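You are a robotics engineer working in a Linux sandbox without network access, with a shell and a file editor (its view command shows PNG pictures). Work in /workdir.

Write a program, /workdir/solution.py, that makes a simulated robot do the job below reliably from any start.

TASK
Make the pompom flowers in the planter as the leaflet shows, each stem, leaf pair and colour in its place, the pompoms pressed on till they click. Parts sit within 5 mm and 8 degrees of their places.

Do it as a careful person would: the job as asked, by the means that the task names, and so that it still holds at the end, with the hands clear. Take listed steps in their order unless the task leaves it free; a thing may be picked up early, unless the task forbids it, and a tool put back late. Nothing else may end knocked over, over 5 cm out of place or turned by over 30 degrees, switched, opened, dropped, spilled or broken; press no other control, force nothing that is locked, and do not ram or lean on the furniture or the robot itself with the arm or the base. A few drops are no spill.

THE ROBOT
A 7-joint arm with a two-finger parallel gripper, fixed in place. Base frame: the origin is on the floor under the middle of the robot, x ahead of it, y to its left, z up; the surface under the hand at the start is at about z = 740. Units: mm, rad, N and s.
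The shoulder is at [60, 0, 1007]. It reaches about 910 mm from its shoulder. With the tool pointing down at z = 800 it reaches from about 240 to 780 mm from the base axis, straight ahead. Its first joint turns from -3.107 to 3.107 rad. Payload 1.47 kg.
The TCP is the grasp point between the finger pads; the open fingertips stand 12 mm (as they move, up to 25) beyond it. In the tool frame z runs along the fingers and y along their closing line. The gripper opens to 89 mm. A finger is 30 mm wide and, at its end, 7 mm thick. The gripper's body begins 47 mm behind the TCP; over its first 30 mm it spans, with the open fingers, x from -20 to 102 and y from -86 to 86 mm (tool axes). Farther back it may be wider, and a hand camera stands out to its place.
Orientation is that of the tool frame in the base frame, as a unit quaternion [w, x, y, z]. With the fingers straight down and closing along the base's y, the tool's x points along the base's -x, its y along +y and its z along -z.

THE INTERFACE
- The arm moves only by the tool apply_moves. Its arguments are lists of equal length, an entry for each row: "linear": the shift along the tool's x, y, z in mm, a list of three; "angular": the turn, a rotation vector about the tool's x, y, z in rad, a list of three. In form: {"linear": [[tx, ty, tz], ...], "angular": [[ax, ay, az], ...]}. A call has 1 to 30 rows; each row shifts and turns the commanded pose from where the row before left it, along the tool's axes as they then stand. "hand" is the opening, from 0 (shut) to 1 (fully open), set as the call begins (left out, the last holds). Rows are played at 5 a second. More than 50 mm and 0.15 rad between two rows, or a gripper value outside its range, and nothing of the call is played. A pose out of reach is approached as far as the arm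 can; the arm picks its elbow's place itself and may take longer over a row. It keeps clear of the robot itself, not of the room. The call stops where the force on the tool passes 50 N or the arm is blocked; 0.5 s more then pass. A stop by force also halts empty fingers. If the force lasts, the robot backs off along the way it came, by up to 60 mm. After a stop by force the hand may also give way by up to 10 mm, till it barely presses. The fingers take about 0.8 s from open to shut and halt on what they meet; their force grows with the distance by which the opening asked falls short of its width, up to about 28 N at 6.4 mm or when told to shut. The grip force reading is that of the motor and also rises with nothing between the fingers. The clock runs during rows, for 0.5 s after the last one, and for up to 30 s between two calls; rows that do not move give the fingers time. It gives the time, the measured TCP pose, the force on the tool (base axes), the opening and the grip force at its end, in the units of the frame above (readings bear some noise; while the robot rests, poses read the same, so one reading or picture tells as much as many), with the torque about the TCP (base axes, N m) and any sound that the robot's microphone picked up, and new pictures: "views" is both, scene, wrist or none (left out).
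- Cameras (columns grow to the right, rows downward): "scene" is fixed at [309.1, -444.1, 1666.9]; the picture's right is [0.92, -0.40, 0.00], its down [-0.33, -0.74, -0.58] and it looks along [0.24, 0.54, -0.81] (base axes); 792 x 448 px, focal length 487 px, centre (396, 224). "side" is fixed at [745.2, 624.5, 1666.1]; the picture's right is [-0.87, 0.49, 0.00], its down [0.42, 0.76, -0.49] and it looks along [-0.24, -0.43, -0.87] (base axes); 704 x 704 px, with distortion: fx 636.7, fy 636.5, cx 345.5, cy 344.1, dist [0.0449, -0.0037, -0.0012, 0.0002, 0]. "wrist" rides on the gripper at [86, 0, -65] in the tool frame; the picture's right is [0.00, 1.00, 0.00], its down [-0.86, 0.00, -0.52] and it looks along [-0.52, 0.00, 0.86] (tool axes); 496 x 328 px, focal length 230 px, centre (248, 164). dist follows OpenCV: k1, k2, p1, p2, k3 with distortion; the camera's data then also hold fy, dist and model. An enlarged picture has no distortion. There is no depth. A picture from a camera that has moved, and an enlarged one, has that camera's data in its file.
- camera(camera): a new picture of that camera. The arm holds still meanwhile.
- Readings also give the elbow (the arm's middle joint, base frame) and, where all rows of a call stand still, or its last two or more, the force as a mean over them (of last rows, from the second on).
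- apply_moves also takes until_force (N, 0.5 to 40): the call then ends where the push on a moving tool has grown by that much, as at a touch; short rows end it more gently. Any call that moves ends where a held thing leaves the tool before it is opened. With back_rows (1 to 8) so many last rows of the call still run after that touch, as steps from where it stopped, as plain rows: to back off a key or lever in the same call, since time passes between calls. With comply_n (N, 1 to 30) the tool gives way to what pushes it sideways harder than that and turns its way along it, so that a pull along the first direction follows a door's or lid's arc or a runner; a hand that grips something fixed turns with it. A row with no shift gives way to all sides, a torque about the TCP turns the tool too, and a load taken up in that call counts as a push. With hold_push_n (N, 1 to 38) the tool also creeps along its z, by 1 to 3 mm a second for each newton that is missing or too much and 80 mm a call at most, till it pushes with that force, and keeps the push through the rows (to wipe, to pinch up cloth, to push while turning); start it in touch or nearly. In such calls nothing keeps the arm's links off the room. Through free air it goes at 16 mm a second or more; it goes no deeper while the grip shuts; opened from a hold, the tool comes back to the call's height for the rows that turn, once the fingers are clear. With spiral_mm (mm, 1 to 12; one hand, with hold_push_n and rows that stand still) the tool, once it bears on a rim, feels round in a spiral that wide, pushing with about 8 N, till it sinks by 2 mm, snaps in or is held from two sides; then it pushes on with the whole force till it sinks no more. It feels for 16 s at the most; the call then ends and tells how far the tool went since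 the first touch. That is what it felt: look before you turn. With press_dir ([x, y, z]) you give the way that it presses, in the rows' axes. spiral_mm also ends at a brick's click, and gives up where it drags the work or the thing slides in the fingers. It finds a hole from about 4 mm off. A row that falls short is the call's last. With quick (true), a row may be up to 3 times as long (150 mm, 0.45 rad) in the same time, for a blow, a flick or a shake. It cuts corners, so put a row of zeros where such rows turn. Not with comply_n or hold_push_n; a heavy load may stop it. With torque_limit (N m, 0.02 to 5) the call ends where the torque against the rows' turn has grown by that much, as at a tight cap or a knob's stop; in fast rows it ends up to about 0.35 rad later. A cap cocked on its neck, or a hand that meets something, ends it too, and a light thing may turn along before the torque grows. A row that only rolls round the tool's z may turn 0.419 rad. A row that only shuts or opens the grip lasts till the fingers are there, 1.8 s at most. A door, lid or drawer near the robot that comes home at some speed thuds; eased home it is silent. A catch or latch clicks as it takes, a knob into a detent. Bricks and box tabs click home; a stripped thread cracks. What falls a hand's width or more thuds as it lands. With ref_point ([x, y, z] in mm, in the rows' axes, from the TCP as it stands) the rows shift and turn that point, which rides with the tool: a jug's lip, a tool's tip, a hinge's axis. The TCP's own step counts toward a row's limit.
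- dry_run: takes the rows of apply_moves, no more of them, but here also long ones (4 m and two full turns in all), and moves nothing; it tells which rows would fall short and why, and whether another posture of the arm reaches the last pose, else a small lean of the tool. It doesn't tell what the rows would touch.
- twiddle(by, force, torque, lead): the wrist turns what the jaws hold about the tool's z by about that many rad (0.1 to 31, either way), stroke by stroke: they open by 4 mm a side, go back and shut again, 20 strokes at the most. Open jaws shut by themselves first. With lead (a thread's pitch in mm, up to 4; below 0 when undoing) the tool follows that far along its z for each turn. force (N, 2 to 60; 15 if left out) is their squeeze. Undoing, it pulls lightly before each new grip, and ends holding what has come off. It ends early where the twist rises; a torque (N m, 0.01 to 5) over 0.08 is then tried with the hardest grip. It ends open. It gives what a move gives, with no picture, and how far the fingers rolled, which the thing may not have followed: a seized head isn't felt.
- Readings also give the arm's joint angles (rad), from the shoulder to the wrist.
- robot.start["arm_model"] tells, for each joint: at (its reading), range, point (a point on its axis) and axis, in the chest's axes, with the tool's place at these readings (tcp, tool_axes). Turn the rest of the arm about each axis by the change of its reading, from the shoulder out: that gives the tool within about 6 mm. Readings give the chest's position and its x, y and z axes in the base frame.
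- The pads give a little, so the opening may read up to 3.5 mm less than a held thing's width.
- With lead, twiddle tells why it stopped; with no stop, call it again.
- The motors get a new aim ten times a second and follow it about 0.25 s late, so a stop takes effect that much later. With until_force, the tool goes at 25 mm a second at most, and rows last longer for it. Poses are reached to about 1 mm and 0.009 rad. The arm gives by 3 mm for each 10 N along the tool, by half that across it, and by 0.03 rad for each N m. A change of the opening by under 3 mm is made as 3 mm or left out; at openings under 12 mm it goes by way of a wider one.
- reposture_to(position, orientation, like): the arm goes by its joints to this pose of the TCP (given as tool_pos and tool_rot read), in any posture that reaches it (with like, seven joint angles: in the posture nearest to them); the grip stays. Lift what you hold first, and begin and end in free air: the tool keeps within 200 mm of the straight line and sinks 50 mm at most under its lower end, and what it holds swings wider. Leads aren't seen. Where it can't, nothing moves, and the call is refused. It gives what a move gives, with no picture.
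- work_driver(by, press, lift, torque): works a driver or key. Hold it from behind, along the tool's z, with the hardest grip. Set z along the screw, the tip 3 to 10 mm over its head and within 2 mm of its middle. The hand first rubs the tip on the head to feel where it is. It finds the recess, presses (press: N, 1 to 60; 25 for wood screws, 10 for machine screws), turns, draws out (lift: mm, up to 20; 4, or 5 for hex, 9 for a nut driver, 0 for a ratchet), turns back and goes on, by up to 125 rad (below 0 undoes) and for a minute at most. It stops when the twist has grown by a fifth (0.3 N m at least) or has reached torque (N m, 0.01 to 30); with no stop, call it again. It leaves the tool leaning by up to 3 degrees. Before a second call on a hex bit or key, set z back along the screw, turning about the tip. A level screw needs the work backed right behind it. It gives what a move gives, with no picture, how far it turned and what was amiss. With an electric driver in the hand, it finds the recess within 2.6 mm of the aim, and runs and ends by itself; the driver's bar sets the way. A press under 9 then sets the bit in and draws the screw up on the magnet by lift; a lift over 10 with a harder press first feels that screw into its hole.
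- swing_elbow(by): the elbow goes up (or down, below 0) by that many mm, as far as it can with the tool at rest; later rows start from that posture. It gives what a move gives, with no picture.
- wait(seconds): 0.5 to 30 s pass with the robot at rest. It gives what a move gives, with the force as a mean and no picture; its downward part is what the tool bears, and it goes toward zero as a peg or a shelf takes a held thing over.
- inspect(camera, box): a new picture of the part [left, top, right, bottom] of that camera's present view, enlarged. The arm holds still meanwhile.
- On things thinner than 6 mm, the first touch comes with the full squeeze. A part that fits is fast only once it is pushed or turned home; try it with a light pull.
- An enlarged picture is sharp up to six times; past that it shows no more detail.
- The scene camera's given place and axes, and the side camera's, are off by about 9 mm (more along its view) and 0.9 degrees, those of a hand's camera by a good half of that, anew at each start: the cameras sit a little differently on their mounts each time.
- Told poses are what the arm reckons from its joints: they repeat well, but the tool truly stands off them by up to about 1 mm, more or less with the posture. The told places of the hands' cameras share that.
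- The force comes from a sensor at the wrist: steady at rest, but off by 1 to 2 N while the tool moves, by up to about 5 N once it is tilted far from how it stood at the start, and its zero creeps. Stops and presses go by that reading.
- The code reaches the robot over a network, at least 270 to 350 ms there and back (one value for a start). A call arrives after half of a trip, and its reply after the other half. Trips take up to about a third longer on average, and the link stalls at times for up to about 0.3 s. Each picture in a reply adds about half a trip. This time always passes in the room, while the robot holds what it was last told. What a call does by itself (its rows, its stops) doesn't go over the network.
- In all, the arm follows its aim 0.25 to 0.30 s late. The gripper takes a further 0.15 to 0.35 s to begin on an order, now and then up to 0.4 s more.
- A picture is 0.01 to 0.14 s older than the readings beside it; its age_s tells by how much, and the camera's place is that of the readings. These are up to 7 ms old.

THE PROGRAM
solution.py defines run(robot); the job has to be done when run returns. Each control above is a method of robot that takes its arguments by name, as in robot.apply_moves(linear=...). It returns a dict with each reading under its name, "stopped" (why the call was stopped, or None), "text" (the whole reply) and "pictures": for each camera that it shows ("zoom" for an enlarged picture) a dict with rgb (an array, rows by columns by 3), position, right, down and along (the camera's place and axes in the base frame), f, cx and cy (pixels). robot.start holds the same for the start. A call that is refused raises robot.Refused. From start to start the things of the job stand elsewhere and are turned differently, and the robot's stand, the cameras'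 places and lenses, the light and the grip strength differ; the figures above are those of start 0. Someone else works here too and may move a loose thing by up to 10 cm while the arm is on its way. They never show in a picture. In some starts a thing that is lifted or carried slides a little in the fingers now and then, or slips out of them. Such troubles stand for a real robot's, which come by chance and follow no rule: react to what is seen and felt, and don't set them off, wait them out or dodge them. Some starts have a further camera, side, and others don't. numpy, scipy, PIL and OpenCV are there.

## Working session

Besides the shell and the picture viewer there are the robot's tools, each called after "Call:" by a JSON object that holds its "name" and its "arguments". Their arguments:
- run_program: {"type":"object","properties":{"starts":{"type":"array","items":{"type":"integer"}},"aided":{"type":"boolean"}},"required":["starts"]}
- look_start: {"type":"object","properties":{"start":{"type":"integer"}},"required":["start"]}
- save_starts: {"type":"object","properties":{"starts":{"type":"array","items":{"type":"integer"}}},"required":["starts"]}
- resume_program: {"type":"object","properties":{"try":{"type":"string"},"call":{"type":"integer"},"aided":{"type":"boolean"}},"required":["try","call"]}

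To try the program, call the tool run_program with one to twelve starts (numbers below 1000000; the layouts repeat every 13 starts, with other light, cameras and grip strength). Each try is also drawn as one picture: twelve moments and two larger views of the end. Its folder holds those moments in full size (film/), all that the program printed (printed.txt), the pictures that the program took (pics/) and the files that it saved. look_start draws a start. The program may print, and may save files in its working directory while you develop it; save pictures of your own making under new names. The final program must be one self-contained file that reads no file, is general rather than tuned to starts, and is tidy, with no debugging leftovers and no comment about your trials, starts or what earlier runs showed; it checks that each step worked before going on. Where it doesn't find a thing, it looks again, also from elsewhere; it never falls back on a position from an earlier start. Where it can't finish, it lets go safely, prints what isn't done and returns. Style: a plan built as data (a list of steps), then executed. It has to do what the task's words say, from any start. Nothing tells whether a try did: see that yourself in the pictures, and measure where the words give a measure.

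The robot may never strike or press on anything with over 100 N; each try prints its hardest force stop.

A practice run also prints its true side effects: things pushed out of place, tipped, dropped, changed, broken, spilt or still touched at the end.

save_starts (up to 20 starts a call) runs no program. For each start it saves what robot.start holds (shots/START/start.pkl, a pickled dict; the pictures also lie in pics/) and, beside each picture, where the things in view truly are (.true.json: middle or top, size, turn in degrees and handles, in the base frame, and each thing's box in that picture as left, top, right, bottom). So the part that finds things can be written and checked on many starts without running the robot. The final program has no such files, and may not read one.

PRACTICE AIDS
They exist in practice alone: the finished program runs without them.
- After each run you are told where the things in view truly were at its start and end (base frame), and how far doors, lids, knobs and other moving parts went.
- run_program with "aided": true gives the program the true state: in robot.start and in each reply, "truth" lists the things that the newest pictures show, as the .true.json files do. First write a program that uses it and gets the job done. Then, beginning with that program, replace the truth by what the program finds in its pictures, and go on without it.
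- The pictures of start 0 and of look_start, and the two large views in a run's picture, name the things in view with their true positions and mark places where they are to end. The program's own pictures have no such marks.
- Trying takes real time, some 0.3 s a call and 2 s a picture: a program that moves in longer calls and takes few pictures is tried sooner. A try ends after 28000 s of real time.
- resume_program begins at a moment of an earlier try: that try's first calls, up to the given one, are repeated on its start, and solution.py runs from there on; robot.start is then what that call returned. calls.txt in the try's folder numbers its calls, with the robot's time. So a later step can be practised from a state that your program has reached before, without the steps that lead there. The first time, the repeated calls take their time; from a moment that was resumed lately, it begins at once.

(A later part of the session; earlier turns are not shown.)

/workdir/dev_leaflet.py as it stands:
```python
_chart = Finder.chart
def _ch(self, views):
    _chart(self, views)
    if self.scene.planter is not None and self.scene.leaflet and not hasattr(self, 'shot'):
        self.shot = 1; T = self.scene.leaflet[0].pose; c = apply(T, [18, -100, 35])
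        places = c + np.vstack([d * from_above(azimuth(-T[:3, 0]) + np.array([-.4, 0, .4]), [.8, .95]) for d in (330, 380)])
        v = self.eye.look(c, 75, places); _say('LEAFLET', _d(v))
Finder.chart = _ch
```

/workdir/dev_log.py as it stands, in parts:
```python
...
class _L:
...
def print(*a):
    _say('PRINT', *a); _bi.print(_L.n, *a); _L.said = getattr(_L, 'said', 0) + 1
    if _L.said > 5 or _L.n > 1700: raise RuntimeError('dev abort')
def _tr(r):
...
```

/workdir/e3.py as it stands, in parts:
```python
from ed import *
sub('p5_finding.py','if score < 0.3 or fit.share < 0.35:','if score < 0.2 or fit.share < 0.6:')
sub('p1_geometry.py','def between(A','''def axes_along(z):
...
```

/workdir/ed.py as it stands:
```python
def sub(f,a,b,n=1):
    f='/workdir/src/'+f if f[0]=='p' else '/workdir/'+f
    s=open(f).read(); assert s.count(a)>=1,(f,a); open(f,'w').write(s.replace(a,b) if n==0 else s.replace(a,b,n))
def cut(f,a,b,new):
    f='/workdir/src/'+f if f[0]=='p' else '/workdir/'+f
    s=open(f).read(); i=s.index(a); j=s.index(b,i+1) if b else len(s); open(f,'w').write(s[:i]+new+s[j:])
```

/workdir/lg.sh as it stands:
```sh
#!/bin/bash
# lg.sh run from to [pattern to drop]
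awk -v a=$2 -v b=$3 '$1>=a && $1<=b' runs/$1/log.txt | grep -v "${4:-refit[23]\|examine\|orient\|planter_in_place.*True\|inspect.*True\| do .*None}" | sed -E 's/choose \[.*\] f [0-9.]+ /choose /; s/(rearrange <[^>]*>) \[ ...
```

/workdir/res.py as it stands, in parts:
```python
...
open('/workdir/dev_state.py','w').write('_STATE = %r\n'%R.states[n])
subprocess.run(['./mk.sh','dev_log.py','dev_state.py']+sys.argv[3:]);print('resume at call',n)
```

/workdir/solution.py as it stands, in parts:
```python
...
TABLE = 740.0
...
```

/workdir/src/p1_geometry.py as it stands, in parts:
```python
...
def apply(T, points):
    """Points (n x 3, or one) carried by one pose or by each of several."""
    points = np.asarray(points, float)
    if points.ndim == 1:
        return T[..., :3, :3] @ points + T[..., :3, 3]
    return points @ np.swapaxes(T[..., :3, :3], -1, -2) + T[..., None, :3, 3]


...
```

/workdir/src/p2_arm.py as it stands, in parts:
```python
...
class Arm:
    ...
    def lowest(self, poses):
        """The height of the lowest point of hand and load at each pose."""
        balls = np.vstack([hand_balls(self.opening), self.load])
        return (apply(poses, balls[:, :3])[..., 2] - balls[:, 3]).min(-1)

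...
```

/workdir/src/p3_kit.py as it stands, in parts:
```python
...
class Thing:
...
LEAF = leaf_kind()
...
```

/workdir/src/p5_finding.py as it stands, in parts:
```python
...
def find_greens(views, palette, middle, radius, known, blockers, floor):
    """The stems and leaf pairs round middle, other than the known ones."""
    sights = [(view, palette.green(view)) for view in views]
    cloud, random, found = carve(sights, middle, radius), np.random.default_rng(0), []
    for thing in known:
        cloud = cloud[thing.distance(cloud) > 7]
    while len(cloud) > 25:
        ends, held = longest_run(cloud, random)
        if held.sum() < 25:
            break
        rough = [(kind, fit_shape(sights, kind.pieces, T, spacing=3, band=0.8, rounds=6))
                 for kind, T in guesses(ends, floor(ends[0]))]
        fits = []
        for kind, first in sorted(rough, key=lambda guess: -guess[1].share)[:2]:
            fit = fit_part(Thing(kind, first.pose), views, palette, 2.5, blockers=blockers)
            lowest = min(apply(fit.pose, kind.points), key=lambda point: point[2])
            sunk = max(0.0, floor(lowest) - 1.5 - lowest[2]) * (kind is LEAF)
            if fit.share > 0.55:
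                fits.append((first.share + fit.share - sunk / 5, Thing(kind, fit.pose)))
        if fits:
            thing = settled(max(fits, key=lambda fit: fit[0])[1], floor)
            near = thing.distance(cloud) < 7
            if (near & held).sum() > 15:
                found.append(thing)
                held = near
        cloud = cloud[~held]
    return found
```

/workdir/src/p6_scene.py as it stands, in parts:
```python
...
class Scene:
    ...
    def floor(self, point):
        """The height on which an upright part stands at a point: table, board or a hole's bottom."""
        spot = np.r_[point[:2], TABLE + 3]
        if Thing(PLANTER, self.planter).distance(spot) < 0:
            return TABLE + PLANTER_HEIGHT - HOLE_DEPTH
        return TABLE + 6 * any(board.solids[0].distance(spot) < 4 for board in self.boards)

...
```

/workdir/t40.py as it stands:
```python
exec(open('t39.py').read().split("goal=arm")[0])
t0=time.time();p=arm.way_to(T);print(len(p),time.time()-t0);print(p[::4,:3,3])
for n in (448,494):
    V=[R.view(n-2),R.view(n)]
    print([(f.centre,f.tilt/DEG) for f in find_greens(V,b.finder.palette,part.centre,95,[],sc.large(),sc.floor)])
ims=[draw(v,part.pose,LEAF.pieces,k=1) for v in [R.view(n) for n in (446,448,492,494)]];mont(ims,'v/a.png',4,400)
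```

View /workdir/v/a.png

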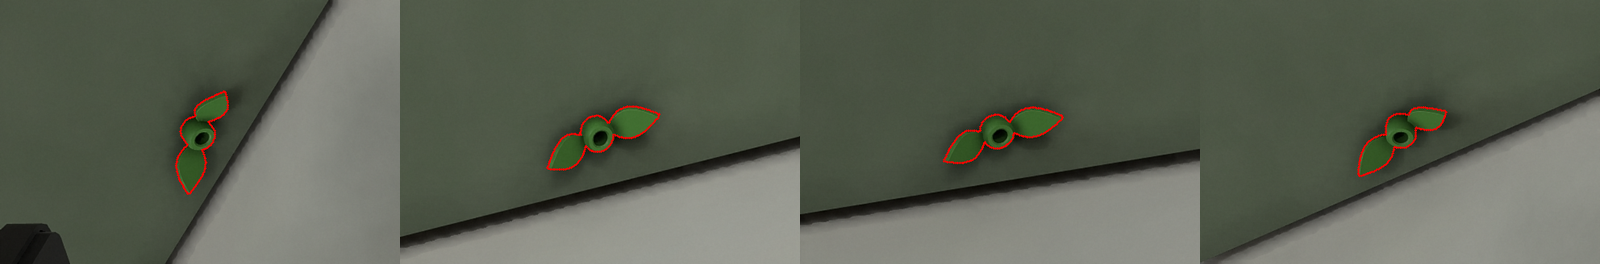

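```bash
cd /workdir; python - <<'E'
from ed import *
sub('p5_finding.py',"""            lowest = min(apply(fit.pose, kind.points), key=lambda point: point[2])
            sunk = max(0.0, floor(lowest) - 1.5 - lowest[2]) * (kind is LEAF)
            if fit.share > 0.55:
                fits.append((first.share + fit.share - sunk / 5, Thing(kind, fit.pose)))
""","""            if fit.share > 0.55 and (kind in STEMS or apply(fit.pose, kind.points)[:, 2].min() > TABLE - 2.5):
                fits.append((first.share + fit.share, Thing(kind, fit.pose)))
""")
sub('dev_log.py','if _L.said > 5 or _L.n > 1700','if _L.said > 7 or _L.n > 2200')
E
python t40.py 2>&1 | tail -2 | cut -c1-250; cat t21.py; python t21.py 022_start2 022_start4 022_start8 022_start11; ./mk.sh dev_log.py dev_leaflet.py
```

```text
[(array([ 411.73, -547.21,  750.44]), np.float64(0.0))]
[(array([ 411.71, -547.25,  750.44]), np.float64(0.0))]
exec(open('lib.py').read())
import re
ims=[]
for run in sys.argv[1:]:
    m=re.search(r'LEAFLET V(\d+)',open(f'runs/{run}/log.txt').read())
    if m: ims.append(Rec(run).rgb(int(m[1])))
    else: print('none',run)
mont(ims,'v/a.png',4,400)
```

View /workdir/v/a.png

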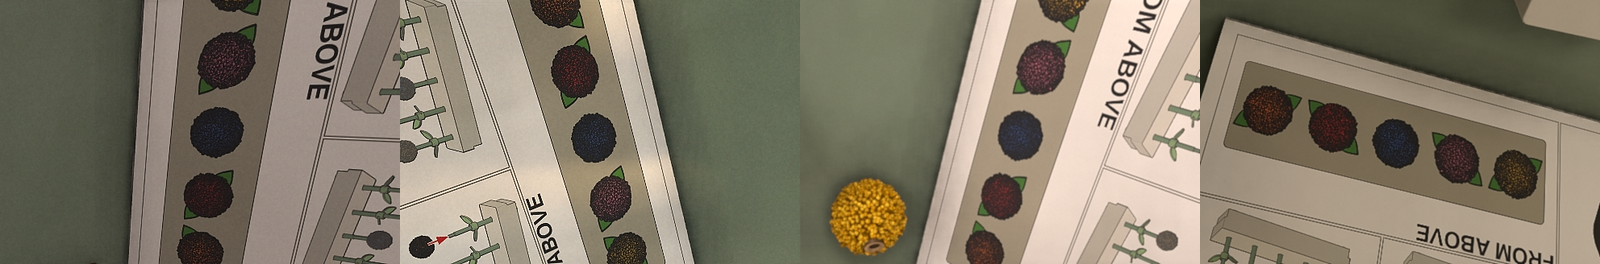

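Call:
{"name": "run_program", "arguments": {"starts": [105,106,107,108,109,110,111,112,113,114,115,116], "aided": true}}

```text
start 105: the program ran to its end; ended at 1945 s after 812 calls; force stops 0; side effects: none; picture: runs/023_start105/film.png
truly, at the start (base frame, mm): wooden planter middle [573.0, -73.0, 765.0], turned 21.0 degrees; medium stem middle [566.0, 232.0, 807.0], turned -90.0 degrees; leaf pair middle [649.0, 302.0, 755.0], turned 166.0 degrees; long stem middle [734.0, 231.0, 823.0], turned -90.0 degrees; leaf pair middle [648.0, 160.0, 749.0], turned -176.0 degrees; short stem middle [678.0, 231.0, 790.0], turned -90.0 degrees; long stem middle [510.0, 232.0, 823.0], turned -90.0 degrees; leaf pair middle [584.0, 379.0, 756.0], turned 94.0 degrees; medium stem middle [622.0, 231.0, 807.0], turned -90.0 degrees; leaf pair middle [506.0, 300.0, 756.0], turned 28.0 degrees; pompom head middle [571.0, -395.0, 766.0], turned -156.0 degrees; pompom head middle [706.0, -429.0, 766.0], turned 89.0 degrees; pompom head middle [673.0, -248.0, 766.0], turned -77.0 degrees; pompom head middle [615.0, -305.0, 766.0], turned -39.0 degrees; pompom head middle [467.0, -421.0, 766.0], turned -141.0 degrees; pompom board middle [594.0, -342.0, 750.0], turned -82.0 degrees
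truly, at the end (base frame, mm): wooden planter middle [573.0, -73.0, 765.0], turned 21.0 degrees; medium stem middle [688.0, -28.0, 827.0], turned -116.0 degrees; leaf pair middle [515.0, -95.0, 847.0], turned 166.0 degrees; long stem middle [515.0, -96.0, 843.0], turned 133.0 degrees; leaf pair middle [457.0, -118.0, 834.0], turned -123.0 degrees; short stem middle [573.0, -73.0, 810.0], turned -110.0 degrees; long stem middle [631.0, -50.0, 843.0], turned -135.0 degrees; leaf pair middle [631.0, -50.0, 847.0], turned -12.0 degrees; medium stem middle [457.0, -118.0, 827.0], turned -134.0 degrees; leaf pair middle [689.0, -28.0, 834.0], turned 54.0 degrees; pompom head middle [688.0, -28.0, 895.0], turned -146.0 degrees; pompom head middle [631.0, -50.0, 928.0], turned 161.0 degrees; pompom head middle [573.0, -73.0, 862.0], turned -56.0 degrees; pompom head middle [515.0, -96.0, 928.0], turned -98.0 degrees; pompom head middle [457.0, -118.0, 895.0], turned -140.0 degrees
511 yellow pompom at hole 1: row 1 steps farther than a row can; nothing moved
811 All five flowers are built.
turns 3 calls 811 pics 213 sim 1944 real 1231 cpu 95

start 106: the program ran to its end; ended at 1940 s after 781 calls; force stops 0; side effects: none; picture: runs/023_start106/film.png
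truly, at the start (base frame, mm): wooden planter middle [511.0, 6.0, 765.0], turned 128.0 degrees; medium stem middle [567.0, 252.0, 807.0], turned -90.0 degrees; leaf pair middle [555.0, 385.0, 756.0], turned -142.0 degrees; long stem middle [735.0, 252.0, 823.0], turned -90.0 degrees; leaf pair middle [739.0, 413.0, 756.0], turned 168.0 degrees; short stem middle [679.0, 252.0, 790.0], turned -90.0 degrees; long stem middle [511.0, 252.0, 823.0], turned -90.0 degrees; leaf pair middle [636.0, 351.0, 756.0], turned -126.0 degrees; medium stem middle [623.0, 252.0, 807.0], turned -90.0 degrees; leaf pair middle [466.0, 425.0, 750.0], turned 146.0 degrees; pompom head middle [623.0, -245.0, 766.0], turned 110.0 degrees; pompom head middle [657.0, -350.0, 767.0], turned 68.0 degrees; pompom head middle [723.0, -207.0, 766.0], turned 170.0 degrees; pompom head middle [531.0, -198.0, 766.0], turned -178.0 degrees; pompom head middle [521.0, -294.0, 766.0], turned -112.0 degrees; pompom board middle [623.0, -277.0, 750.0], turned -89.0 degrees
truly, at the end (base frame, mm): wooden planter middle [511.0, 6.0, 765.0], turned 128.0 degrees; medium stem middle [436.0, 104.0, 827.0], turned -100.0 degrees; leaf pair middle [587.0, -92.0, 834.0], turned 164.0 degrees; long stem middle [549.0, -43.0, 843.0], turned -100.0 degrees; leaf pair middle [549.0, -43.0, 847.0], turned 91.0 degrees; short stem middle [511.0, 6.0, 810.0], turned -125.0 degrees; long stem middle [474.0, 55.0, 843.0], turned -118.0 degrees; leaf pair middle [473.0, 55.0, 847.0], turned 95.0 degrees; medium stem middle [587.0, -92.0, 827.0], turned -140.0 degrees; leaf pair middle [436.0, 104.0, 834.0], turned -21.0 degrees; pompom head middle [436.0, 104.0, 895.0], turned -162.0 degrees; pompom head middle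 [474.0, 55.0, 928.0], turned -141.0 degrees; pompom head middle [511.0, 6.0, 862.0], turned -172.0 degrees; pompom head middle [549.0, -43.0, 928.0], turned -108.0 degrees; pompom head middle [587.0, -92.0, 895.0], turned 6.0 degrees; pompom board middle [623.0, -277.0, 750.0], turned -89.0 degrees
510 orange pompom at hole 5: no clear way
781 All five flowers are built.
turns 2 calls 781 pics 217 sim 1939 real 1197 cpu 92

start 107: the program ran to its end; ended at 1811 s after 787 calls; force stops 0; side effects: none; picture: runs/023_start107/film.png
truly, at the start (base frame, mm): wooden planter middle [568.0, 73.0, 765.0], turned -12.0 degrees; medium stem middle [550.0, 351.0, 807.0], turned -90.0 degrees; leaf pair middle [738.0, 425.0, 756.0], turned -155.0 degrees; long stem middle [718.0, 352.0, 823.0], turned -90.0 degrees; leaf pair middle [574.0, 509.0, 756.0], turned -101.0 degrees; short stem middle [662.0, 352.0, 790.0], turned -90.0 degrees; long stem middle [494.0, 351.0, 823.0], turned -90.0 degrees; leaf pair middle [601.0, 425.0, 756.0], turned 86.0 degrees; medium stem middle [606.0, 351.0, 807.0], turned -90.0 degrees; leaf pair middle [506.0, 496.0, 756.0], turned 91.0 degrees; pompom head middle [604.0, -79.0, 766.0], turned -136.0 degrees; pompom head middle [495.0, -158.0, 766.0], turned 93.0 degrees; pompom head middle [590.0, -208.0, 766.0], turned 106.0 degrees; pompom head middle [693.0, -106.0, 766.0], turned 180.0 degrees; pompom head middle [728.0, -229.0, 766.0], turned -101.0 degrees
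truly, at the end (base frame, mm): wooden planter middle [568.0, 73.0, 765.0], turned -12.0 degrees; medium stem middle [447.0, 99.0, 827.0], turned -123.0 degrees; leaf pair middle [507.0, 86.0, 847.0], turned 132.0 degrees; long stem middle [629.0, 60.0, 843.0], turned -104.0 degrees; leaf pair middle [628.0, 60.0, 847.0], turned -47.0 degrees; short stem middle [568.0, 73.0, 810.0], turned -120.0 degrees; long stem middle [507.0, 86.0, 843.0], turned -105.0 degrees; leaf pair middle [689.0, 47.0, 834.0], turned -157.0 degrees; medium stem middle [689.0, 47.0, 827.0], turned -124.0 degrees; leaf pair middle [447.0, 99.0, 834.0], turned 24.0 degrees; pompom head middle [447.0, 99.0, 895.0], turned -159.0 degrees; pompom head middle [507.0, 86.0, 928.0], turned 100.0 degrees; pompom head middle [568.0, 73.0, 862.0], turned 134.0 degrees; pompom head middle [629.0, 60.0, 928.0], turned 157.0 degrees; pompom head middle [689.0, 47.0, 895.0], turned -127.0 degrees
396 leaf pair at hole 4: the leaf pair isn't where it was
787 All five flowers are built.
turns 3 calls 787 pics 213 sim 1811 real 1193 cpu 92

start 108: the program ran to its end; ended at 2022 s after 810 calls; force stops 0; side effects: none; picture: runs/023_start108/film.png
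truly, at the start (base frame, mm): wooden planter middle [493.0, -163.0, 765.0], turned -176.0 degrees; medium stem middle [570.0, 104.0, 807.0], turned -70.0 degrees; leaf pair middle [469.0, 264.0, 749.0], turned 26.0 degrees; long stem middle [728.0, 160.0, 823.0], turned -70.0 degrees; leaf pair middle [716.0, 263.0, 756.0], turned -84.0 degrees; short stem middle [675.0, 142.0, 790.0], turned -70.0 degrees; long stem middle [517.0, 86.0, 823.0], turned -70.0 degrees; leaf pair middle [572.0, 38.0, 749.0], turned -163.0 degrees; medium stem middle [623.0, 123.0, 807.0], turned -70.0 degrees; leaf pair middle [633.0, 269.0, 756.0], turned 121.0 degrees; pompom head middle [611.0, -338.0, 766.0], turned -163.0 degrees; pompom head middle [502.0, -388.0, 766.0], turned -166.0 degrees; pompom head middle [604.0, -413.0, 766.0], turned 174.0 degrees; pompom head middle [491.0, -631.0, 761.0], turned 175.0 degrees; pompom head middle [692.0, -417.0, 766.0], turned 133.0 degrees; pompom board middle [613.0, -421.0, 750.0], turned -93.0 degrees
truly, at the end (base frame, mm): wooden planter middle [493.0, -163.0, 765.0], turned -176.0 degrees; medium stem middle [617.0, -154.0, 827.0], turned -85.0 degrees; leaf pair middle [431.0, -168.0, 847.0], turned -30.0 degrees; long stem middle [431.0, -168.0, 843.0], turned -108.0 degrees; leaf pair middle [555.0, -159.0, 847.0], turned 148.0 degrees; short stem middle [493.0, -163.0, 810.0], turned -101.0 degrees; long stem middle [555.0, -159.0, 843.0], turned -88.0 degrees; leaf pair middle [370.0, -172.0, 834.0], turned 37.0 degrees; medium stem middle [370.0, -173.0, 827.0], turned -109.0 degrees; leaf pair middle [617.0, -154.0, 834.0], turned 39.0 degrees; pompom head middle [617.0, -154.0, 895.0], turned -149.0 degrees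; pompom head middle [555.0, -159.0, 928.0], turned -172.0 degrees; pompom head middle [493.0, -163.0, 862.0], turned -173.0 degrees; pompom head middle [431.0, -168.0, 928.0], turned 176.0 degrees; pompom head middle [370.0, -173.0, 895.0], turned -3.0 degrees
810 All five flowers are built.
turns 3 calls 810 pics 211 sim 2022 real 1237 cpu 91

start 109: the program ran to its end; ended at 2305 s after 946 calls; force stops 0; side effects: none; picture: runs/023_start109/film.png
truly, at the start (base frame, mm): wooden planter middle [538.0, -8.0, 765.0], turned -167.0 degrees; medium stem middle [572.0, 314.0, 807.0], turned -89.0 degrees; leaf pair middle [621.0, 489.0, 751.0], turned 105.0 degrees; long stem middle [740.0, 317.0, 823.0], turned -89.0 degrees; leaf pair middle [610.0, 401.0, 756.0], turned 45.0 degrees; short stem middle [684.0, 316.0, 790.0], turned -89.0 degrees; long stem middle [516.0, 312.0, 823.0], turned -89.0 degrees; leaf pair middle [589.0, 240.0, 749.0], turned 18.0 degrees; medium stem middle [628.0, 315.0, 807.0], turned -89.0 degrees; leaf pair middle [523.0, 453.0, 756.0], turned -92.0 degrees; pompom head middle [618.0, -307.0, 766.0], turned -147.0 degrees; pompom head middle [543.0, -194.0, 766.0], turned 8.0 degrees; pompom head middle [749.0, -167.0, 766.0], turned -95.0 degrees; pompom head middle [626.0, -205.0, 766.0], turned -127.0 degrees; pompom head middle [734.0, -268.0, 766.0], turned 37.0 degrees; stem board middle [627.0, 375.0, 754.0], turned -89.0 degrees
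truly, at the end (base frame, mm): wooden planter middle [538.0, -8.0, 765.0], turned -167.0 degrees; medium stem middle [659.0, 20.0, 827.0], turned -120.0 degrees; leaf pair middle [598.0, 6.0, 847.0], turned -25.0 degrees; long stem middle [477.0, -22.0, 843.0], turned 11.0 degrees; leaf pair middle [417.0, -37.0, 834.0], turned 47.0 degrees; short stem middle [538.0, -8.0, 810.0], turned -107.0 degrees; long stem middle [598.0, 6.0, 843.0], turned -127.0 degrees; leaf pair middle [477.0, -22.0, 847.0], turned -22.0 degrees; medium stem middle [417.0, -37.0, 827.0], turned -121.0 degrees; leaf pair middle [659.0, 20.0, 834.0], turned -131.0 degrees; pompom head middle [659.0, 20.0, 895.0], turned -114.0 degrees; pompom head middle [598.0, 6.0, 928.0], turned 51.0 degrees; pompom head middle [538.0, -8.0, 862.0], turned -52.0 degrees; pompom head middle [477.0, -22.0, 928.0], turned -73.0 degrees; pompom head middle [417.0, -37.0, 895.0], turned 160.0 degrees; pompom board middle [605.0, -224.0, 750.0], turned -90.0 degrees
264 leaf pair at hole 1: the leaf pair doesn't come up: stopped in row 11: the held thing left the tool; the commanded pose is now the measured one
453 leaf pair at hole 2: stopped on the way: stopped in row 8: the held thing left the tool; the commanded pose is now the measured one
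946 All five flowers are built.
turns 3 calls 946 pics 282 sim 2305 real 1420 cpu 129

start 110: the program ran to its end; ended at 3021 s after 1146 calls; force stops 0; side effects: none; picture: runs/023_start110/film.png
truly, at the start (base frame, mm): wooden planter middle [531.0, 50.0, 765.0], turned 54.0 degrees; medium stem middle [565.0, 291.0, 807.0], turned -86.0 degrees; leaf pair middle [580.0, 439.0, 756.0], turned 134.0 degrees; long stem middle [733.0, 304.0, 823.0], turned -86.0 degrees; leaf pair middle [492.0, 407.0, 756.0], turned 73.0 degrees; short stem middle [677.0, 299.0, 790.0], turned -86.0 degrees; long stem middle [509.0, 287.0, 823.0], turned -86.0 degrees; leaf pair middle [520.0, 322.0, 756.0], turned 7.0 degrees; medium stem middle [621.0, 295.0, 807.0], turned -86.0 degrees; leaf pair middle [735.0, 376.0, 756.0], turned 176.0 degrees; pompom head middle [592.0, -224.0, 766.0], turned -16.0 degrees; pompom head middle [708.0, -94.0, 761.0], turned 177.0 degrees; pompom head middle [656.0, -292.0, 766.0], turned -169.0 degrees; pompom head middle [731.0, -218.0, 766.0], turned -21.0 degrees; pompom head middle [513.0, -390.0, 761.0], turned 172.0 degrees; pompom board middle [593.0, -242.0, 750.0], turned -91.0 degrees
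truly, at the end (base frame, mm): wooden planter middle [531.0, 50.0, 765.0], turned 54.0 degrees; medium stem middle [604.0, 150.0, 827.0], turned -100.0 degrees; leaf pair middle [568.0, 100.0, 847.0], turned 20.0 degrees; long stem middle [494.0, 0.0, 843.0], turned -84.0 degrees; leaf pair middle [457.0, -50.0, 834.0], turned 88.0 degrees; short stem middle [531.0, 50.0, 810.0], turned -117.0 degrees; long stem middle [568.0, 100.0, 843.0], turned -104.0 degrees; leaf pair middle [604.0, 150.0, 834.0], turned -89.0 degrees; medium stem middle [457.0, -50.0, 827.0], turned -104.0 degrees; leaf pair middle [494.0, 0.0, 847.0], turned 18.0 degrees; pompom head middle [604.0, 150.0, 895.0], turned 28.0 degrees; pompom head middle [568.0, 100.0, 928.0], turned -88.0 degrees; pompom head middle [531.0, 50.0, 862.0], turned -85.0 degrees; pompom head middle [494.0, 0.0, 928.0], turned -27.0 degrees; pompom head middle [457.0, -50.0, 895.0], turned -168.0 degrees
753 pink pompom at hole 2: stopped on the way: stopped in row 5: the held thing left the tool; the commanded pose is now the measured one
955 pink pompom at hole 2: the pink pompom can't be stood up
1146 All five flowers are built.
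turns 3 calls 1146 pics 289 sim 3021 real 1829 cpu 123

start 111: the program ran to its end; ended at 2358 s after 938 calls; force stops 0; side effects: none; picture: runs/023_start111/film.png
truly, at the start (base frame, mm): wooden planter middle [497.0, 32.0, 765.0], turned 173.0 degrees; medium stem middle [556.0, 306.0, 807.0], turned -80.0 degrees; leaf pair middle [543.0, 359.0, 756.0], turned -10.0 degrees; long stem middle [721.0, 337.0, 823.0], turned -80.0 degrees; leaf pair middle [612.0, 442.0, 756.0], turned -126.0 degrees; short stem middle [666.0, 326.0, 790.0], turned -80.0 degrees; long stem middle [501.0, 296.0, 823.0], turned -80.0 degrees; leaf pair middle [500.0, 450.0, 756.0], turned -89.0 degrees; medium stem middle [611.0, 316.0, 807.0], turned -80.0 degrees; leaf pair middle [673.0, 271.0, 750.0], turned 35.0 degrees; pompom head middle [749.0, -201.0, 766.0], turned 97.0 degrees; pompom head middle [488.0, -299.0, 766.0], turned 143.0 degrees; pompom head middle [778.0, -55.0, 761.0], turned 108.0 degrees; pompom head middle [609.0, -246.0, 766.0], turned 148.0 degrees; pompom head middle [626.0, -449.0, 761.0], turned 145.0 degrees; pompom board middle [616.0, -240.0, 750.0], turned -90.0 degrees
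truly, at the end (base frame, mm): wooden planter middle [497.0, 32.0, 765.0], turned 173.0 degrees; medium stem middle [374.0, 48.0, 827.0], turned -117.0 degrees; leaf pair middle [436.0, 40.0, 847.0], turned -39.0 degrees; long stem middle [559.0, 25.0, 843.0], turned -97.0 degrees; leaf pair middle [558.0, 25.0, 847.0], turned -41.0 degrees; short stem middle [497.0, 32.0, 810.0], turned -103.0 degrees; long stem middle [436.0, 40.0, 843.0], turned -118.0 degrees; leaf pair middle [620.0, 17.0, 834.0], turned -151.0 degrees; medium stem middle [620.0, 17.0, 827.0], turned -117.0 degrees; leaf pair middle [374.0, 48.0, 834.0], turned -151.0 degrees; pompom head middle [374.0, 48.0, 895.0], turned 80.0 degrees; pompom head middle [436.0, 40.0, 928.0], turned 166.0 degrees; pompom head middle [497.0, 32.0, 862.0], turned 58.0 degrees; pompom head middle [559.0, 25.0, 928.0], turned -159.0 degrees; pompom head middle [620.0, 17.0, 895.0], turned 118.0 degrees
317 leaf pair at hole 5: the leaf pair doesn't come up: stopped in row 8: the held thing left the tool; the commanded pose is now the measured one
579 blue pompom at hole 3: row 1 steps farther than a row can; nothing moved
937 All five flowers are built.
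turns 2 calls 937 pics 248 sim 2358 real 1442 cpu 100

start 112: the program ran to its end; ended at 3737 s after 1321 calls; force stops 0; side effects: none; picture: runs/023_start112/film.png
truly, at the start (base frame, mm): wooden planter middle [552.0, 70.0, 765.0], turned -56.0 degrees; medium stem middle [548.0, 301.0, 807.0], turned -87.0 degrees; leaf pair middle [703.0, 463.0, 756.0], turned -123.0 degrees; long stem middle [716.0, 308.0, 823.0], turned -87.0 degrees; leaf pair middle [623.0, 435.0, 756.0], turned 15.0 degrees; short stem middle [660.0, 306.0, 790.0], turned -87.0 degrees; long stem middle [493.0, 298.0, 823.0], turned -87.0 degrees; leaf pair middle [582.0, 370.0, 756.0], turned 122.0 degrees; medium stem middle [604.0, 303.0, 807.0], turned -87.0 degrees; leaf pair middle [516.0, 433.0, 756.0], turned 94.0 degrees; pompom head middle [730.0, -73.0, 761.0], turned -166.0 degrees; pompom head middle [603.0, -271.0, 766.0], turned 142.0 degrees; pompom head middle [542.0, -106.0, 761.0], turned -135.0 degrees; pompom head middle [374.0, -349.0, 761.0], turned 157.0 degrees; pompom head middle [555.0, -463.0, 761.0], turned 112.0 degrees
truly, at the end (base frame, mm): wooden planter middle [552.0, 70.0, 765.0], turned -56.0 degrees; medium stem middle [483.0, 173.0, 827.0], turned -99.0 degrees; leaf pair middle [586.0, 18.0, 847.0], turned 89.0 degrees; long stem middle [586.0, 18.0, 843.0], turned -102.0 degrees; leaf pair middle [517.0, 121.0, 848.0], turned 86.0 degrees; short stem middle [552.0, 70.0, 810.0], turned -116.0 degrees; long stem middle [517.0, 121.0, 843.0], turned -110.0 degrees; leaf pair middle [483.0, 173.0, 834.0], turned -20.0 degrees; medium stem middle [621.0, -33.0, 827.0], turned -122.0 degrees; leaf pair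 middle [621.0, -33.0, 834.0], turned -20.0 degrees; pompom head middle [483.0, 173.0, 895.0], turned 42.0 degrees; pompom head middle [517.0, 121.0, 928.0], turned -174.0 degrees; pompom head middle [552.0, 70.0, 862.0], turned 49.0 degrees; pompom head middle [586.0, 18.0, 928.0], turned 171.0 degrees; pompom head middle [621.0, -33.0, 895.0], turned 178.0 degrees
787 orange pompom at hole 5: the orange pompom can't be stood up
1193 red pompom at hole 4: the red pompom can't be stood up
1321 All five flowers are built.
turns 2 calls 1321 pics 336 sim 3737 real 2147 cpu 134

start 113: the program ran to its end; ended at 2227 s after 935 calls; force stops 0; side effects: none; picture: runs/023_start113/film.png
truly, at the start (base frame, mm): wooden planter middle [536.0, -3.0, 765.0], turned 152.0 degrees; medium stem middle [554.0, 206.0, 807.0], turned -87.0 degrees; leaf pair middle [557.0, 127.0, 749.0], turned -172.0 degrees; long stem middle [722.0, 216.0, 823.0], turned -87.0 degrees; leaf pair middle [640.0, 387.0, 752.0], turned -69.0 degrees; short stem middle [666.0, 213.0, 790.0], turned -87.0 degrees; long stem middle [498.0, 203.0, 823.0], turned -87.0 degrees; leaf pair middle [532.0, 369.0, 756.0], turned 95.0 degrees; medium stem middle [610.0, 210.0, 807.0], turned -87.0 degrees; leaf pair middle [732.0, 346.0, 756.0], turned -153.0 degrees; pompom head middle [517.0, -338.0, 766.0], turned -41.0 degrees; pompom head middle [574.0, -169.0, 761.0], turned 172.0 degrees; pompom head middle [632.0, -402.0, 766.0], turned -24.0 degrees; pompom head middle [791.0, -343.0, 760.0], turned -18.0 degrees; pompom head middle [501.0, -437.0, 766.0], turned 135.0 degrees; pompom board middle [565.0, -377.0, 750.0], turned -96.0 degrees
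truly, at the end (base frame, mm): wooden planter middle [536.0, -3.0, 765.0], turned 152.0 degrees; medium stem middle [427.0, 55.0, 827.0], turned -95.0 degrees; leaf pair middle [646.0, -61.0, 834.0], turned -173.0 degrees; long stem middle [591.0, -32.0, 843.0], turned -119.0 degrees; leaf pair middle [591.0, -32.0, 847.0], turned 117.0 degrees; short stem middle [536.0, -3.0, 810.0], turned -118.0 degrees; long stem middle [481.0, 26.0, 843.0], turned -98.0 degrees; leaf pair middle [427.0, 55.0, 834.0], turned 6.0 degrees; medium stem middle [646.0, -61.0, 827.0], turned -116.0 degrees; leaf pair middle [481.0, 26.0, 847.0], turned -63.0 degrees; pompom head middle [427.0, 55.0, 895.0], turned -69.0 degrees; pompom head middle [481.0, 26.0, 928.0], turned 18.0 degrees; pompom head middle [536.0, -3.0, 862.0], turned 9.0 degrees; pompom head middle [591.0, -32.0, 928.0], turned 56.0 degrees; pompom head middle [646.0, -61.0, 895.0], turned 108.0 degrees
299 leaf pair at hole 5: the fingers missed the leaf pair
935 All five flowers are built.
turns 4 calls 935 pics 252 sim 2227 real 1383 cpu 107

start 114: the program ran to its end; ended at 1884 s after 765 calls; force stops 0; side effects: none; picture: runs/023_start114/film.png
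truly, at the start (base frame, mm): wooden planter middle [567.0, 20.0, 765.0], turned -145.0 degrees; medium stem middle [564.0, 222.0, 807.0], turned -82.0 degrees; leaf pair middle [635.0, 294.0, 756.0], turned 17.0 degrees; long stem middle [730.0, 246.0, 823.0], turned -82.0 degrees; leaf pair middle [622.0, 360.0, 756.0], turned -148.0 degrees; short stem middle [675.0, 238.0, 790.0], turned -82.0 degrees; long stem middle [508.0, 213.0, 823.0], turned -82.0 degrees; leaf pair middle [556.0, 279.0, 756.0], turned 143.0 degrees; medium stem middle [619.0, 230.0, 807.0], turned -82.0 degrees; leaf pair middle [746.0, 327.0, 756.0], turned -27.0 degrees; pompom head middle [687.0, -279.0, 766.0], turned 37.0 degrees; pompom head middle [541.0, -275.0, 766.0], turned 103.0 degrees; pompom head middle [462.0, -355.0, 766.0], turned 30.0 degrees; pompom head middle [560.0, -89.0, 761.0], turned -16.0 degrees; pompom head middle [589.0, -367.0, 766.0], turned -165.0 degrees; stem board middle [610.0, 289.0, 754.0], turned -82.0 degrees
truly, at the end (base frame, mm): wooden planter middle [567.0, 20.0, 765.0], turned -145.0 degrees; medium stem middle [669.0, 91.0, 827.0], turned -98.0 degrees; leaf pair middle [465.0, -50.0, 834.0], turned 70.0 degrees; long stem middle [516.0, -15.0, 843.0], turned -102.0 degrees; leaf pair middle [618.0, 55.0, 847.0], turned -178.0 degrees; short stem middle [567.0, 20.0, 810.0], turned -112.0 degrees; long stem middle [618.0, 55.0, 843.0], turned -100.0 degrees; leaf pair middle [669.0, 91.0, 834.0], turned -110.0 degrees; medium stem middle [465.0, -50.0, 827.0], turned -121.0 degrees; leaf pair middle [516.0, -15.0, 847.0], turned 179.0 degrees; pompom head middle [669.0, 91.0, 895.0], turned 75.0 degrees; pompom head middle [618.0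, 55.0, 928.0], turned 98.0 degrees; pompom head middle [567.0, 20.0, 862.0], turned 74.0 degrees; pompom head middle [516.0, -15.0, 928.0], turned 59.0 degrees; pompom head middle [465.0, -50.0, 895.0], turned -80.0 degrees
765 All five flowers are built.
turns 4 calls 765 pics 204 sim 1884 real 1238 cpu 107

start 115: the program ran to its end; ended at 2658 s after 1138 calls; force stops 0; side effects: none; picture: runs/023_start115/film.png
truly, at the start (base frame, mm): wooden planter middle [564.0, 18.0, 765.0], turned -174.0 degrees; medium stem middle [550.0, 306.0, 807.0], turned -90.0 degrees; leaf pair middle [563.0, 237.0, 749.0], turned -178.0 degrees; long stem middle [718.0, 307.0, 823.0], turned -90.0 degrees; leaf pair middle [764.0, 402.0, 750.0], turned 71.0 degrees; short stem middle [662.0, 307.0, 790.0], turned -90.0 degrees; long stem middle [494.0, 306.0, 823.0], turned -90.0 degrees; leaf pair middle [565.0, 492.0, 749.0], turned -154.0 degrees; medium stem middle [606.0, 307.0, 807.0], turned -90.0 degrees; leaf pair middle [474.0, 422.0, 756.0], turned 101.0 degrees; pompom head middle [405.0, -368.0, 760.0], turned -157.0 degrees; pompom head middle [694.0, -214.0, 766.0], turned -94.0 degrees; pompom head middle [518.0, -144.0, 766.0], turned 170.0 degrees; pompom head middle [619.0, -226.0, 766.0], turned 27.0 degrees; pompom head middle [699.0, -132.0, 766.0], turned 175.0 degrees; stem board middle [606.0, 367.0, 754.0], turned -90.0 degrees
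truly, at the end (base frame, mm): wooden planter middle [557.0, 17.0, 765.0], turned -174.0 degrees; medium stem middle [681.0, 30.0, 827.0], turned -121.0 degrees; leaf pair middle [563.0, 237.0, 749.0], turned -178.0 degrees; long stem middle [619.0, 23.0, 844.0], turned -116.0 degrees; leaf pair middle [764.0, 402.0, 750.0], turned 71.0 degrees; short stem middle [557.0, 17.0, 810.0], turned -108.0 degrees; long stem middle [774.0, 136.0, 745.0], turned 14.0 degrees; leaf pair middle [565.0, 492.0, 749.0], turned -154.0 degrees; medium stem middle [434.0, 3.0, 827.0], turned -124.0 degrees; leaf pair middle [473.0, 425.0, 756.0], turned 100.0 degrees; pompom head middle [405.0, -368.0, 760.0], turned -157.0 degrees; pompom head middle [694.0, -214.0, 766.0], turned -94.0 degrees; pompom head middle [518.0, -144.0, 766.0], turned 170.0 degrees; pompom head middle [619.0, -226.0, 766.0], turned 27.0 degrees; pompom head middle [699.0, -132.0, 766.0], turned 175.0 degrees; flower leaflet middle [894.0, 74.0, 873.0], turned -89.0 degrees
186 long stem at hole 2: stopped on the way: stopped in row 10: the held thing left the tool; the commanded pose is now the measured one
306 long stem at hole 4: the planter isn't seen
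366 long stem at hole 4: the long stem can't be taken where it lies
638 long stem at hole 4: something is in the way of the long stem
867 long stem at hole 4: the long stem can't be taken where it lies
952 long stem at hole 4: the fingers missed the long stem
1065 long stem at hole 4: the long stem can't be taken where it lies
1138 long stem at hole 4: the long stem can't be taken where it lies
dev abort
turns 0 calls 1138 pics 488 sim 2658 real 1488 cpu 194

start 116: the program ran to its end; ended at 1855 s after 802 calls; force stops 0; side effects: none; picture: runs/023_start116/film.png
truly, at the start (base frame, mm): wooden planter middle [582.0, 31.0, 765.0], turned 154.0 degrees; medium stem middle [549.0, 202.0, 807.0], turned -89.0 degrees; leaf pair middle [519.0, 272.0, 756.0], turned -107.0 degrees; long stem middle [717.0, 204.0, 823.0], turned -89.0 degrees; leaf pair middle [671.0, 333.0, 756.0], turned 103.0 degrees; short stem middle [661.0, 204.0, 790.0], turned -89.0 degrees; long stem middle [493.0, 202.0, 823.0], turned -89.0 degrees; leaf pair middle [678.0, 273.0, 756.0], turned 174.0 degrees; medium stem middle [605.0, 203.0, 807.0], turned -89.0 degrees; leaf pair middle [493.0, 366.0, 756.0], turned -172.0 degrees; pompom head middle [626.0, -433.0, 766.0], turned 12.0 degrees; pompom head middle [492.0, -246.0, 766.0], turned 153.0 degrees; pompom head middle [686.0, -319.0, 766.0], turned -83.0 degrees; pompom head middle [749.0, -319.0, 766.0], turned -89.0 degrees; pompom head middle [561.0, -546.0, 761.0], turned -156.0 degrees; pompom board middle [616.0, -340.0, 750.0], turned -90.0 degrees
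truly, at the end (base frame, mm): wooden planter middle [582.0, 31.0, 765.0], turned 154.0 degrees; medium stem middle [470.0, 84.0, 827.0], turned -94.0 degrees; leaf pair middle [470.0, 85.0, 834.0], turned -172.0 degrees; long stem middle [637.0, 4.0, 843.0], turned -116.0 degrees; leaf pair middle [637.0, 4.0, 847.0], turned 119.0 degrees; short stem middle [581.0, 31.0, 810.0], turned -117.0 degrees; long stem middle [526.0, 58.0, 843.0], turned -117.0 degrees; leaf pair middle [526.0, 58.0, 847.0], turned 119.0 degrees; medium stem middle [693.0, -23.0, 827.0], turned -116.0 degrees; leaf pair middle [693.0, -23.0, 834.0], turned -172.0 degrees; pompom head middle [470.0, 84.0, 895.0], turned -3.0 degrees; pompom head middle [526.0, 58.0, 928.0], turned -180.0 degrees; pompom head middle [581.0, 31.0, 862.0], turned -39.0 degrees; pompom head middle [637.0, 4.0, 928.0], turned -61.0 degrees; pompom head middle [693.0, -23.0, 895.0], turned 81.0 degrees; loom leaflet middle [884.0, -51.0, 1583.0], turned -90.0 degrees
802 All five flowers are built.
turns 4 calls 802 pics 207 sim 1855 real 1190 cpu 86
```

```bash
cd /workdir; W=215 ./lg.sh 023_start115 170 640 'refit[23]\|planter_in_place.*True\|inspect.*True\|examine.*leaf\|free\|check_row' | head -60
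```

```text
 174 391 examine [494.7 307.2 823.6] 107.75 -> [[<long stem [493.8 310.6 823.6] tilt 0.1 err[0.8 2.6 0.6] tilt 0>] [V169 V172 V174]] (from 166, cpu 1.5)
 174 391 locate long stem -> <long stem [493.8 310.6 823.6] tilt 0.1 err[0.8 2.6 0.6] tilt 0> (from 166, cpu 1.5)
 174 391 choose -> <grip w8 o25 cost 2.0 at [ 0. 0. 147.1] axis [ 0. 0. -100.]> (from 174)
 179 402 refit1 share 0.90 len 166 moved [-1.4 -1.1 0. ] turned [ 0. 0. -0.] <long stem [492.4 309.5 823.7] tilt 0.1 err[-0.6 1.5 0.7] tilt 0>
 185 413 take <long stem [493.8 310.6 823.6] tilt 0.1 err[ 0.8 1.6 -49.4] tilt 0> <grip w8 o25 cost 2.0 at [ 0. 0. 147.1] axis [ 0. 0. -100.]> -> None (from 174)
 186 416 ! [ 618.5 86.8 1072.2] F [0.5, 0.3, 0.0] op 0.0 stopped in row 10: the held thing left the tool; the commanded pose is now the measured one heard: thud
 186 416 PRINT long stem at hole 2: stopped on the way: stopped in row 10: the held thing left the tool; the commanded pose is now the measured one
 219 493 inspect long stem@-1 [V215 V217 V219] -> False (from 219)
 231 519 examine [744.7 209.2 810. ] 125 -> [[] [V227 V229 V231]] (from 225)
 237 533 examine [727.5 311.5 810. ] 125 -> [[<long stem [715.6 308.7 823.6] tilt 0.3 err[-1.4 -0.3 0.6] tilt 0>] [V233 V235 V237]] (from 231, cpu 1.5)
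 256 579 survey -> None (from 192, cpu 12.6)
 256 579 == advance long stem@-1 
 262 593 examine [715.6 308.7 823.6] 107.75 -> [[<long stem [714.8 309.2 823.6] tilt 0.1 err[-2.2 0.2 0.6] tilt 0>] [V258 V260 V262]] (from 256, cpu 1.3)
 262 593 locate long stem -> <long stem [714.8 309.2 823.6] tilt 0.1 err[-2.2 0.2 0.6] tilt 0> (from 256, cpu 1.3)
 262 593 choose -> <grip w8 o25 cost 2.3 at [-22.8 0. 145.1] axis [ 17. -0. -98.]> (from 262)
 267 602 refit1 share 0.94 len 135 moved [-0.4 0.2 -0. ] turned [0.1 0.1 0.1] <long stem [714.4 309.4 823.6] tilt 0.1 err[-2.6 0.4 0.6] tilt 0>
 273 614 take <long stem [714.8 309.2 823.6] tilt 0.1 err[ -1.2 -0.8 -49.4] tilt 0> <grip w8 o25 cost 2.3 at [-22.8 0. 145.1] axis [ 17. -0. -98.]> -> None (from 262)
 278 624 refit1 share 0.71 len 118 moved [ 0. 0.4 -0.1] turned [-0.4 -0.1 0. ] <long stem [627. 25.1 922.9] tilt 0.5 err[-2. 1.1 -0.1] tilt 1>
 278 624 refit1 share 0.40 len 122 moved [-7.1 -0.3 -0.7] turned [-0.8 2.7 1.2] <long stem [639.7 26.6 912.3] tilt 2.5 err[ 10.7 2.6 -10.7] tilt 1>
 278 624 refit1 share 0.35 len 123 moved [-3.4 -0.2 -1.6] turned [-1. 1.7 1.2] <long stem [643.5 26.7 916.4] tilt 1.6 err[14.5 2.7 -6.6] tilt 1>
 278 624 refit1 share 0.25 len 100 moved [0.2 0.3 0.4] turned [-0.1 -0.4 0.4] <long stem [647.1 27.2 923.4] tilt 0.7 err[18.1 3.2 0.4] tilt 1>
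 278 624 refit1 share 0.24 len 100 moved [0.4 0.3 0.6] turned [-0.1 -0.7 0.4] <long stem [647.2 27.2 928.5] tilt 1.1 err[18.2 3.2 5.5] tilt 1>
 278 624 refit1 share 0.21 len 102 moved [0.2 0.3 0.2] turned [-0. -0.1 0.3] <long stem [647. 27.2 933.2] tilt 0.5 err[18. 3.2 10.2] tilt 1>
 278 624 refit1 share 0.54 len 126 moved [-4.9 0.2 -0.6] turned [-0.5 2.2 1. ] <long stem [637. 26.5 907.3] tilt 1.9 err[ 8. 2.5 -15.7] tilt 1>
 278 624 refit1 share 0.50 len 120 moved [-5.1 0.1 -2.1] turned [-0.9 3.8 1.2] <long stem [636.8 26.4 910.9] tilt 3.6 err[ 7.8 2.4 -12.1] tilt 1>
 278 624 refit1 share 0.57 len 124 moved [-5.9 -0.2 -0.5] turned [-1.6 3.1 1.8] <long stem [636. 26.2 917.4] tilt 3.1 err[ 7. 2.2 -5.6] tilt 1>
 278 624 refit1 share 0.53 len 132 moved [-4.7 -0.1 -1.2] turned [-1.7 2.7 1.8] <long stem [637.2 26.3 921.8] tilt 2.9 err[ 8.2 2.3 -1.2] tilt 1>
 278 624 refit1 share 0.44 len 128 moved [-3. 0.5 -1.8] turned [-0.6 1.2 1.3] <long stem [638.9 26.9 926.1] tilt 1.0 err[9.9 2.9 3.1] tilt 1>
 278 624 refit1 share 0.45 len 120 moved [-3.5 0.8 -2.1] turned [-0.5 1.7 1.4] <long stem [638.4 27.1 930.8] tilt 1.4 err[9.4 3.1 7.8] tilt 1>
 278 624 refit1 share 0.47 len 130 moved [-4. 0.5 -0.5] turned [-0.9 0.7 1.1] <long stem [637.9 26.9 937.5] tilt 0.8 err[ 8.9 2.9 14.5] tilt 1>
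 278 624 refit1 share 0.53 len 134 moved [-0.6 0.7 -0.9] turned [-0.3 0.2 0.7] <long stem [636.4 26.5 902. ] tilt 0.2 err[ 7.4 2.5 -21. ] tilt 1>
 278 624 refit1 share 0.44 len 142 moved [-0.6 0.6 0.6] turned [-0.5 -1.2 0.9] <long stem [636.3 26.4 908.6] tilt 1.5 err[ 7.3 2.4 -14.4] tilt 1>
 278 624 refit1 share 0.44 len 141 moved [-0.1 0.6 -0.4] turned [-0.7 -0.8 0.9] <long stem [636.8 26.4 912.6] tilt 1.2 err[ 7.8 2.4 -10.4] tilt 1>
 278 624 refit1 share 0.67 len 123 moved [-7.3 -0.3 -0.4] turned [-1. 2.8 0.9] <long stem [629.7 25.5 917.5] tilt 2.6 err[ 0.7 1.5 -5.5] tilt 1>
 278 624 refit1 share 0.72 len 120 moved [-6.8 -0.2 -0.4] turned [-1.1 2.5 1. ] <long stem [630.2 25.6 922.5] tilt 2.4 err[ 1.2 1.6 -0.5] tilt 1>
 278 624 refit1 share 0.65 len 120 moved [-4.7 0.1 -2.2] turned [-1.3 2.8 1.1] <long stem [632.2 25.9 925.8] tilt 2.7 err[3.2 1.9 2.8] tilt 1>
 278 624 refit1 share 0.67 len 118 moved [-5.8 -0.1 -1.1] turned [-1. 2. 1.3] <long stem [631.2 25.7 931.9] tilt 1.8 err[2.2 1.7 8.9] tilt 1>
 278 624 refit1 share 0.72 len 106 moved [-5.8 0.1 -2.2] turned [-1.2 4.6 1.3] <long stem [631.1 25.9 935.7] tilt 4.4 err[ 2.1 1.9 12.7] tilt 1>
 278 624 refit1 share 0.69 len 100 moved [-5.1 0.2 -2.1] turned [-1.1 4.1 1.3] <long stem [631.8 26. 940.8] tilt 3.9 err[ 2.8 2. 17.8] tilt 1>
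 278 624 refit1 share 0.64 len 120 moved [-5.5 -0.2 -0.8] turned [-0.9 3.4 0.6] <long stem [626.4 25. 902.1] tilt 3.1 err[ -2.6 1. -20.9] tilt 1>
 278 624 refit1 share 0.66 len 120 moved [-5.4 -0.2 -1.2] turned [-0.8 3.1 0.6] <long stem [626.6 25. 906.7] tilt 2.9 err[ -2.4 1. -16.3] tilt 1>
 278 624 refit1 share 0.72 len 122 moved [-5.1 -0.2 -0.5] turned [-0.8 2.6 0.6] <long stem [626.8 25. 912.5] tilt 2.3 err[ -2.2 1. -10.5] tilt 1>
 278 624 refit1 share 0.73 len 117 moved [-4.6 -0.1 -0.4] turned [-0.6 1.5 0.6] <long stem [627.3 25.1 917.6] tilt 1.3 err[-1.7 1.1 -5.4] tilt 1>
 278 624 refit1 share 0.72 len 117 moved [-4.7 -0.1 0.9] turned [-0.8 1.8 0.5] <long stem [627.3 25.2 923.8] tilt 1.6 err[-1.7 1.2 0.8] tilt 1>
 278 624 refit1 share 0.71 len 105 moved [-5. 0. -0.3] turned [-0.8 3.3 0.6] <long stem [627. 25.2 927.6] tilt 3.0 err[-2. 1.2 4.6] tilt 1>
 278 624 refit1 share 0.71 len 104 moved [-3.6 0.2 -1.9] turned [-1. 3.6 0.7] <long stem [628.4 25.5 931.1] tilt 3.4 err[-0.6 1.5 8.1] tilt 1>
 278 624 refit1 share 0.62 len 108 moved [-1.3 0.4 -1.6] turned [-0.9 -0.2 0.7] <long stem [630.6 25.6 936.4] tilt 0.9 err[ 1.6 1.6 13.4] tilt 1>
 278 624 refit1 share 0.66 len 92 moved [-2.4 0.4 -2. ] turned [-0.9 2.4 0.7] <long stem [629.5 25.7 941. ] tilt 2.2 err[ 0.5 1.7 18. ] tilt 1>
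 278 624 refit1 share 0.69 len 122 moved [-3.7 -0.2 0.4] turned [-0.3 1.5 0. ] <long stem [623.3 24.5 903.3] tilt 1.2 err[ -5.7 0.5 -19.7] tilt 1>
 278 624 refit1 share 0.76 len 108 moved [-4.2 -0.2 -0.1] turned [-0.5 3.6 0.1] <long stem [622.8 24.5 907.8] tilt 3.3 err[ -6.2 0.5 -15.2] tilt 1>
 278 624 refit1 share 0.70 len 105 moved [-3.4 -0. -0. ] turned [-0.4 2.8 0.1] <long stem [623.6 24.6 912.9] tilt 2.4 err[ -5.4 0.6 -10.1] tilt 1>
 278 624 refit1 share 0.74 len 123 moved [-1.3 0.2 0.7] turned [-0.4 -0.4 0.1] <long stem [625.7 24.9 918.7] tilt 0.8 err[-3.3 0.9 -4.3] tilt 1>
 278 624 refit1 share 0.67 len 118 moved [-1.5 0.2 0.1] turned [-0.5 0.7 0.1] <long stem [625.5 24.9 923.1] tilt 0.5 err[-3.5 0.9 0.1] tilt 1>
 278 624 refit1 share 0.74 len 104 moved [-1.5 0.3 -1.3] turned [-0.6 2.2 0.1] <long stem [625.5 25. 926.7] tilt 2.0 err[-3.5 1. 3.7] tilt 1>
 278 624 refit1 share 0.74 len 98 moved [-1.3 0.4 -1.7] turned [-0.5 1.7 0.1] <long stem [625.7 25.1 931.2] tilt 1.4 err[-3.3 1.1 8.2] tilt 1>
 278 624 refit1 share 0.68 len 90 moved [-0.5 0.5 -1.5] turned [-0.5 1.1 0.1] <long stem [626.5 25.1 936.4] tilt 0.9 err[-2.5 1.1 13.4] tilt 1>
 278 624 refit1 share 0.68 len 93 moved [-0. 0.6 -1.8] turned [-0.5 0.2 0.1] <long stem [627. 25.3 941.2] tilt 0.4 err[-2. 1.3 18.2] tilt 1>
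 278 624 refit1 share 0.65 len 122 moved [-0.2 0.1 0.5] turned [-0.1 0. -0.1] <long stem [621.9 24.3 903.5] tilt 0.3 err[ -7.1 0.3 -19.5] tilt 1>
 278 624 refit1 share 0.73 len 117 moved [0.4 0.2 0.6] turned [-0. -0.6 -0.1] <long stem [622.4 24.3 908.5] tilt 1.0 err[ -6.6 0.3 -14.5] tilt 1>
 278 624 refit1 share 0.71 len 102 moved [-1.1 0. 1.6] turned [-0.1 0.5 -0. ] <long stem [620.9 24.1 914.5] tilt 0.2 err[-8.1 0.1 -8.5] tilt 1>
```

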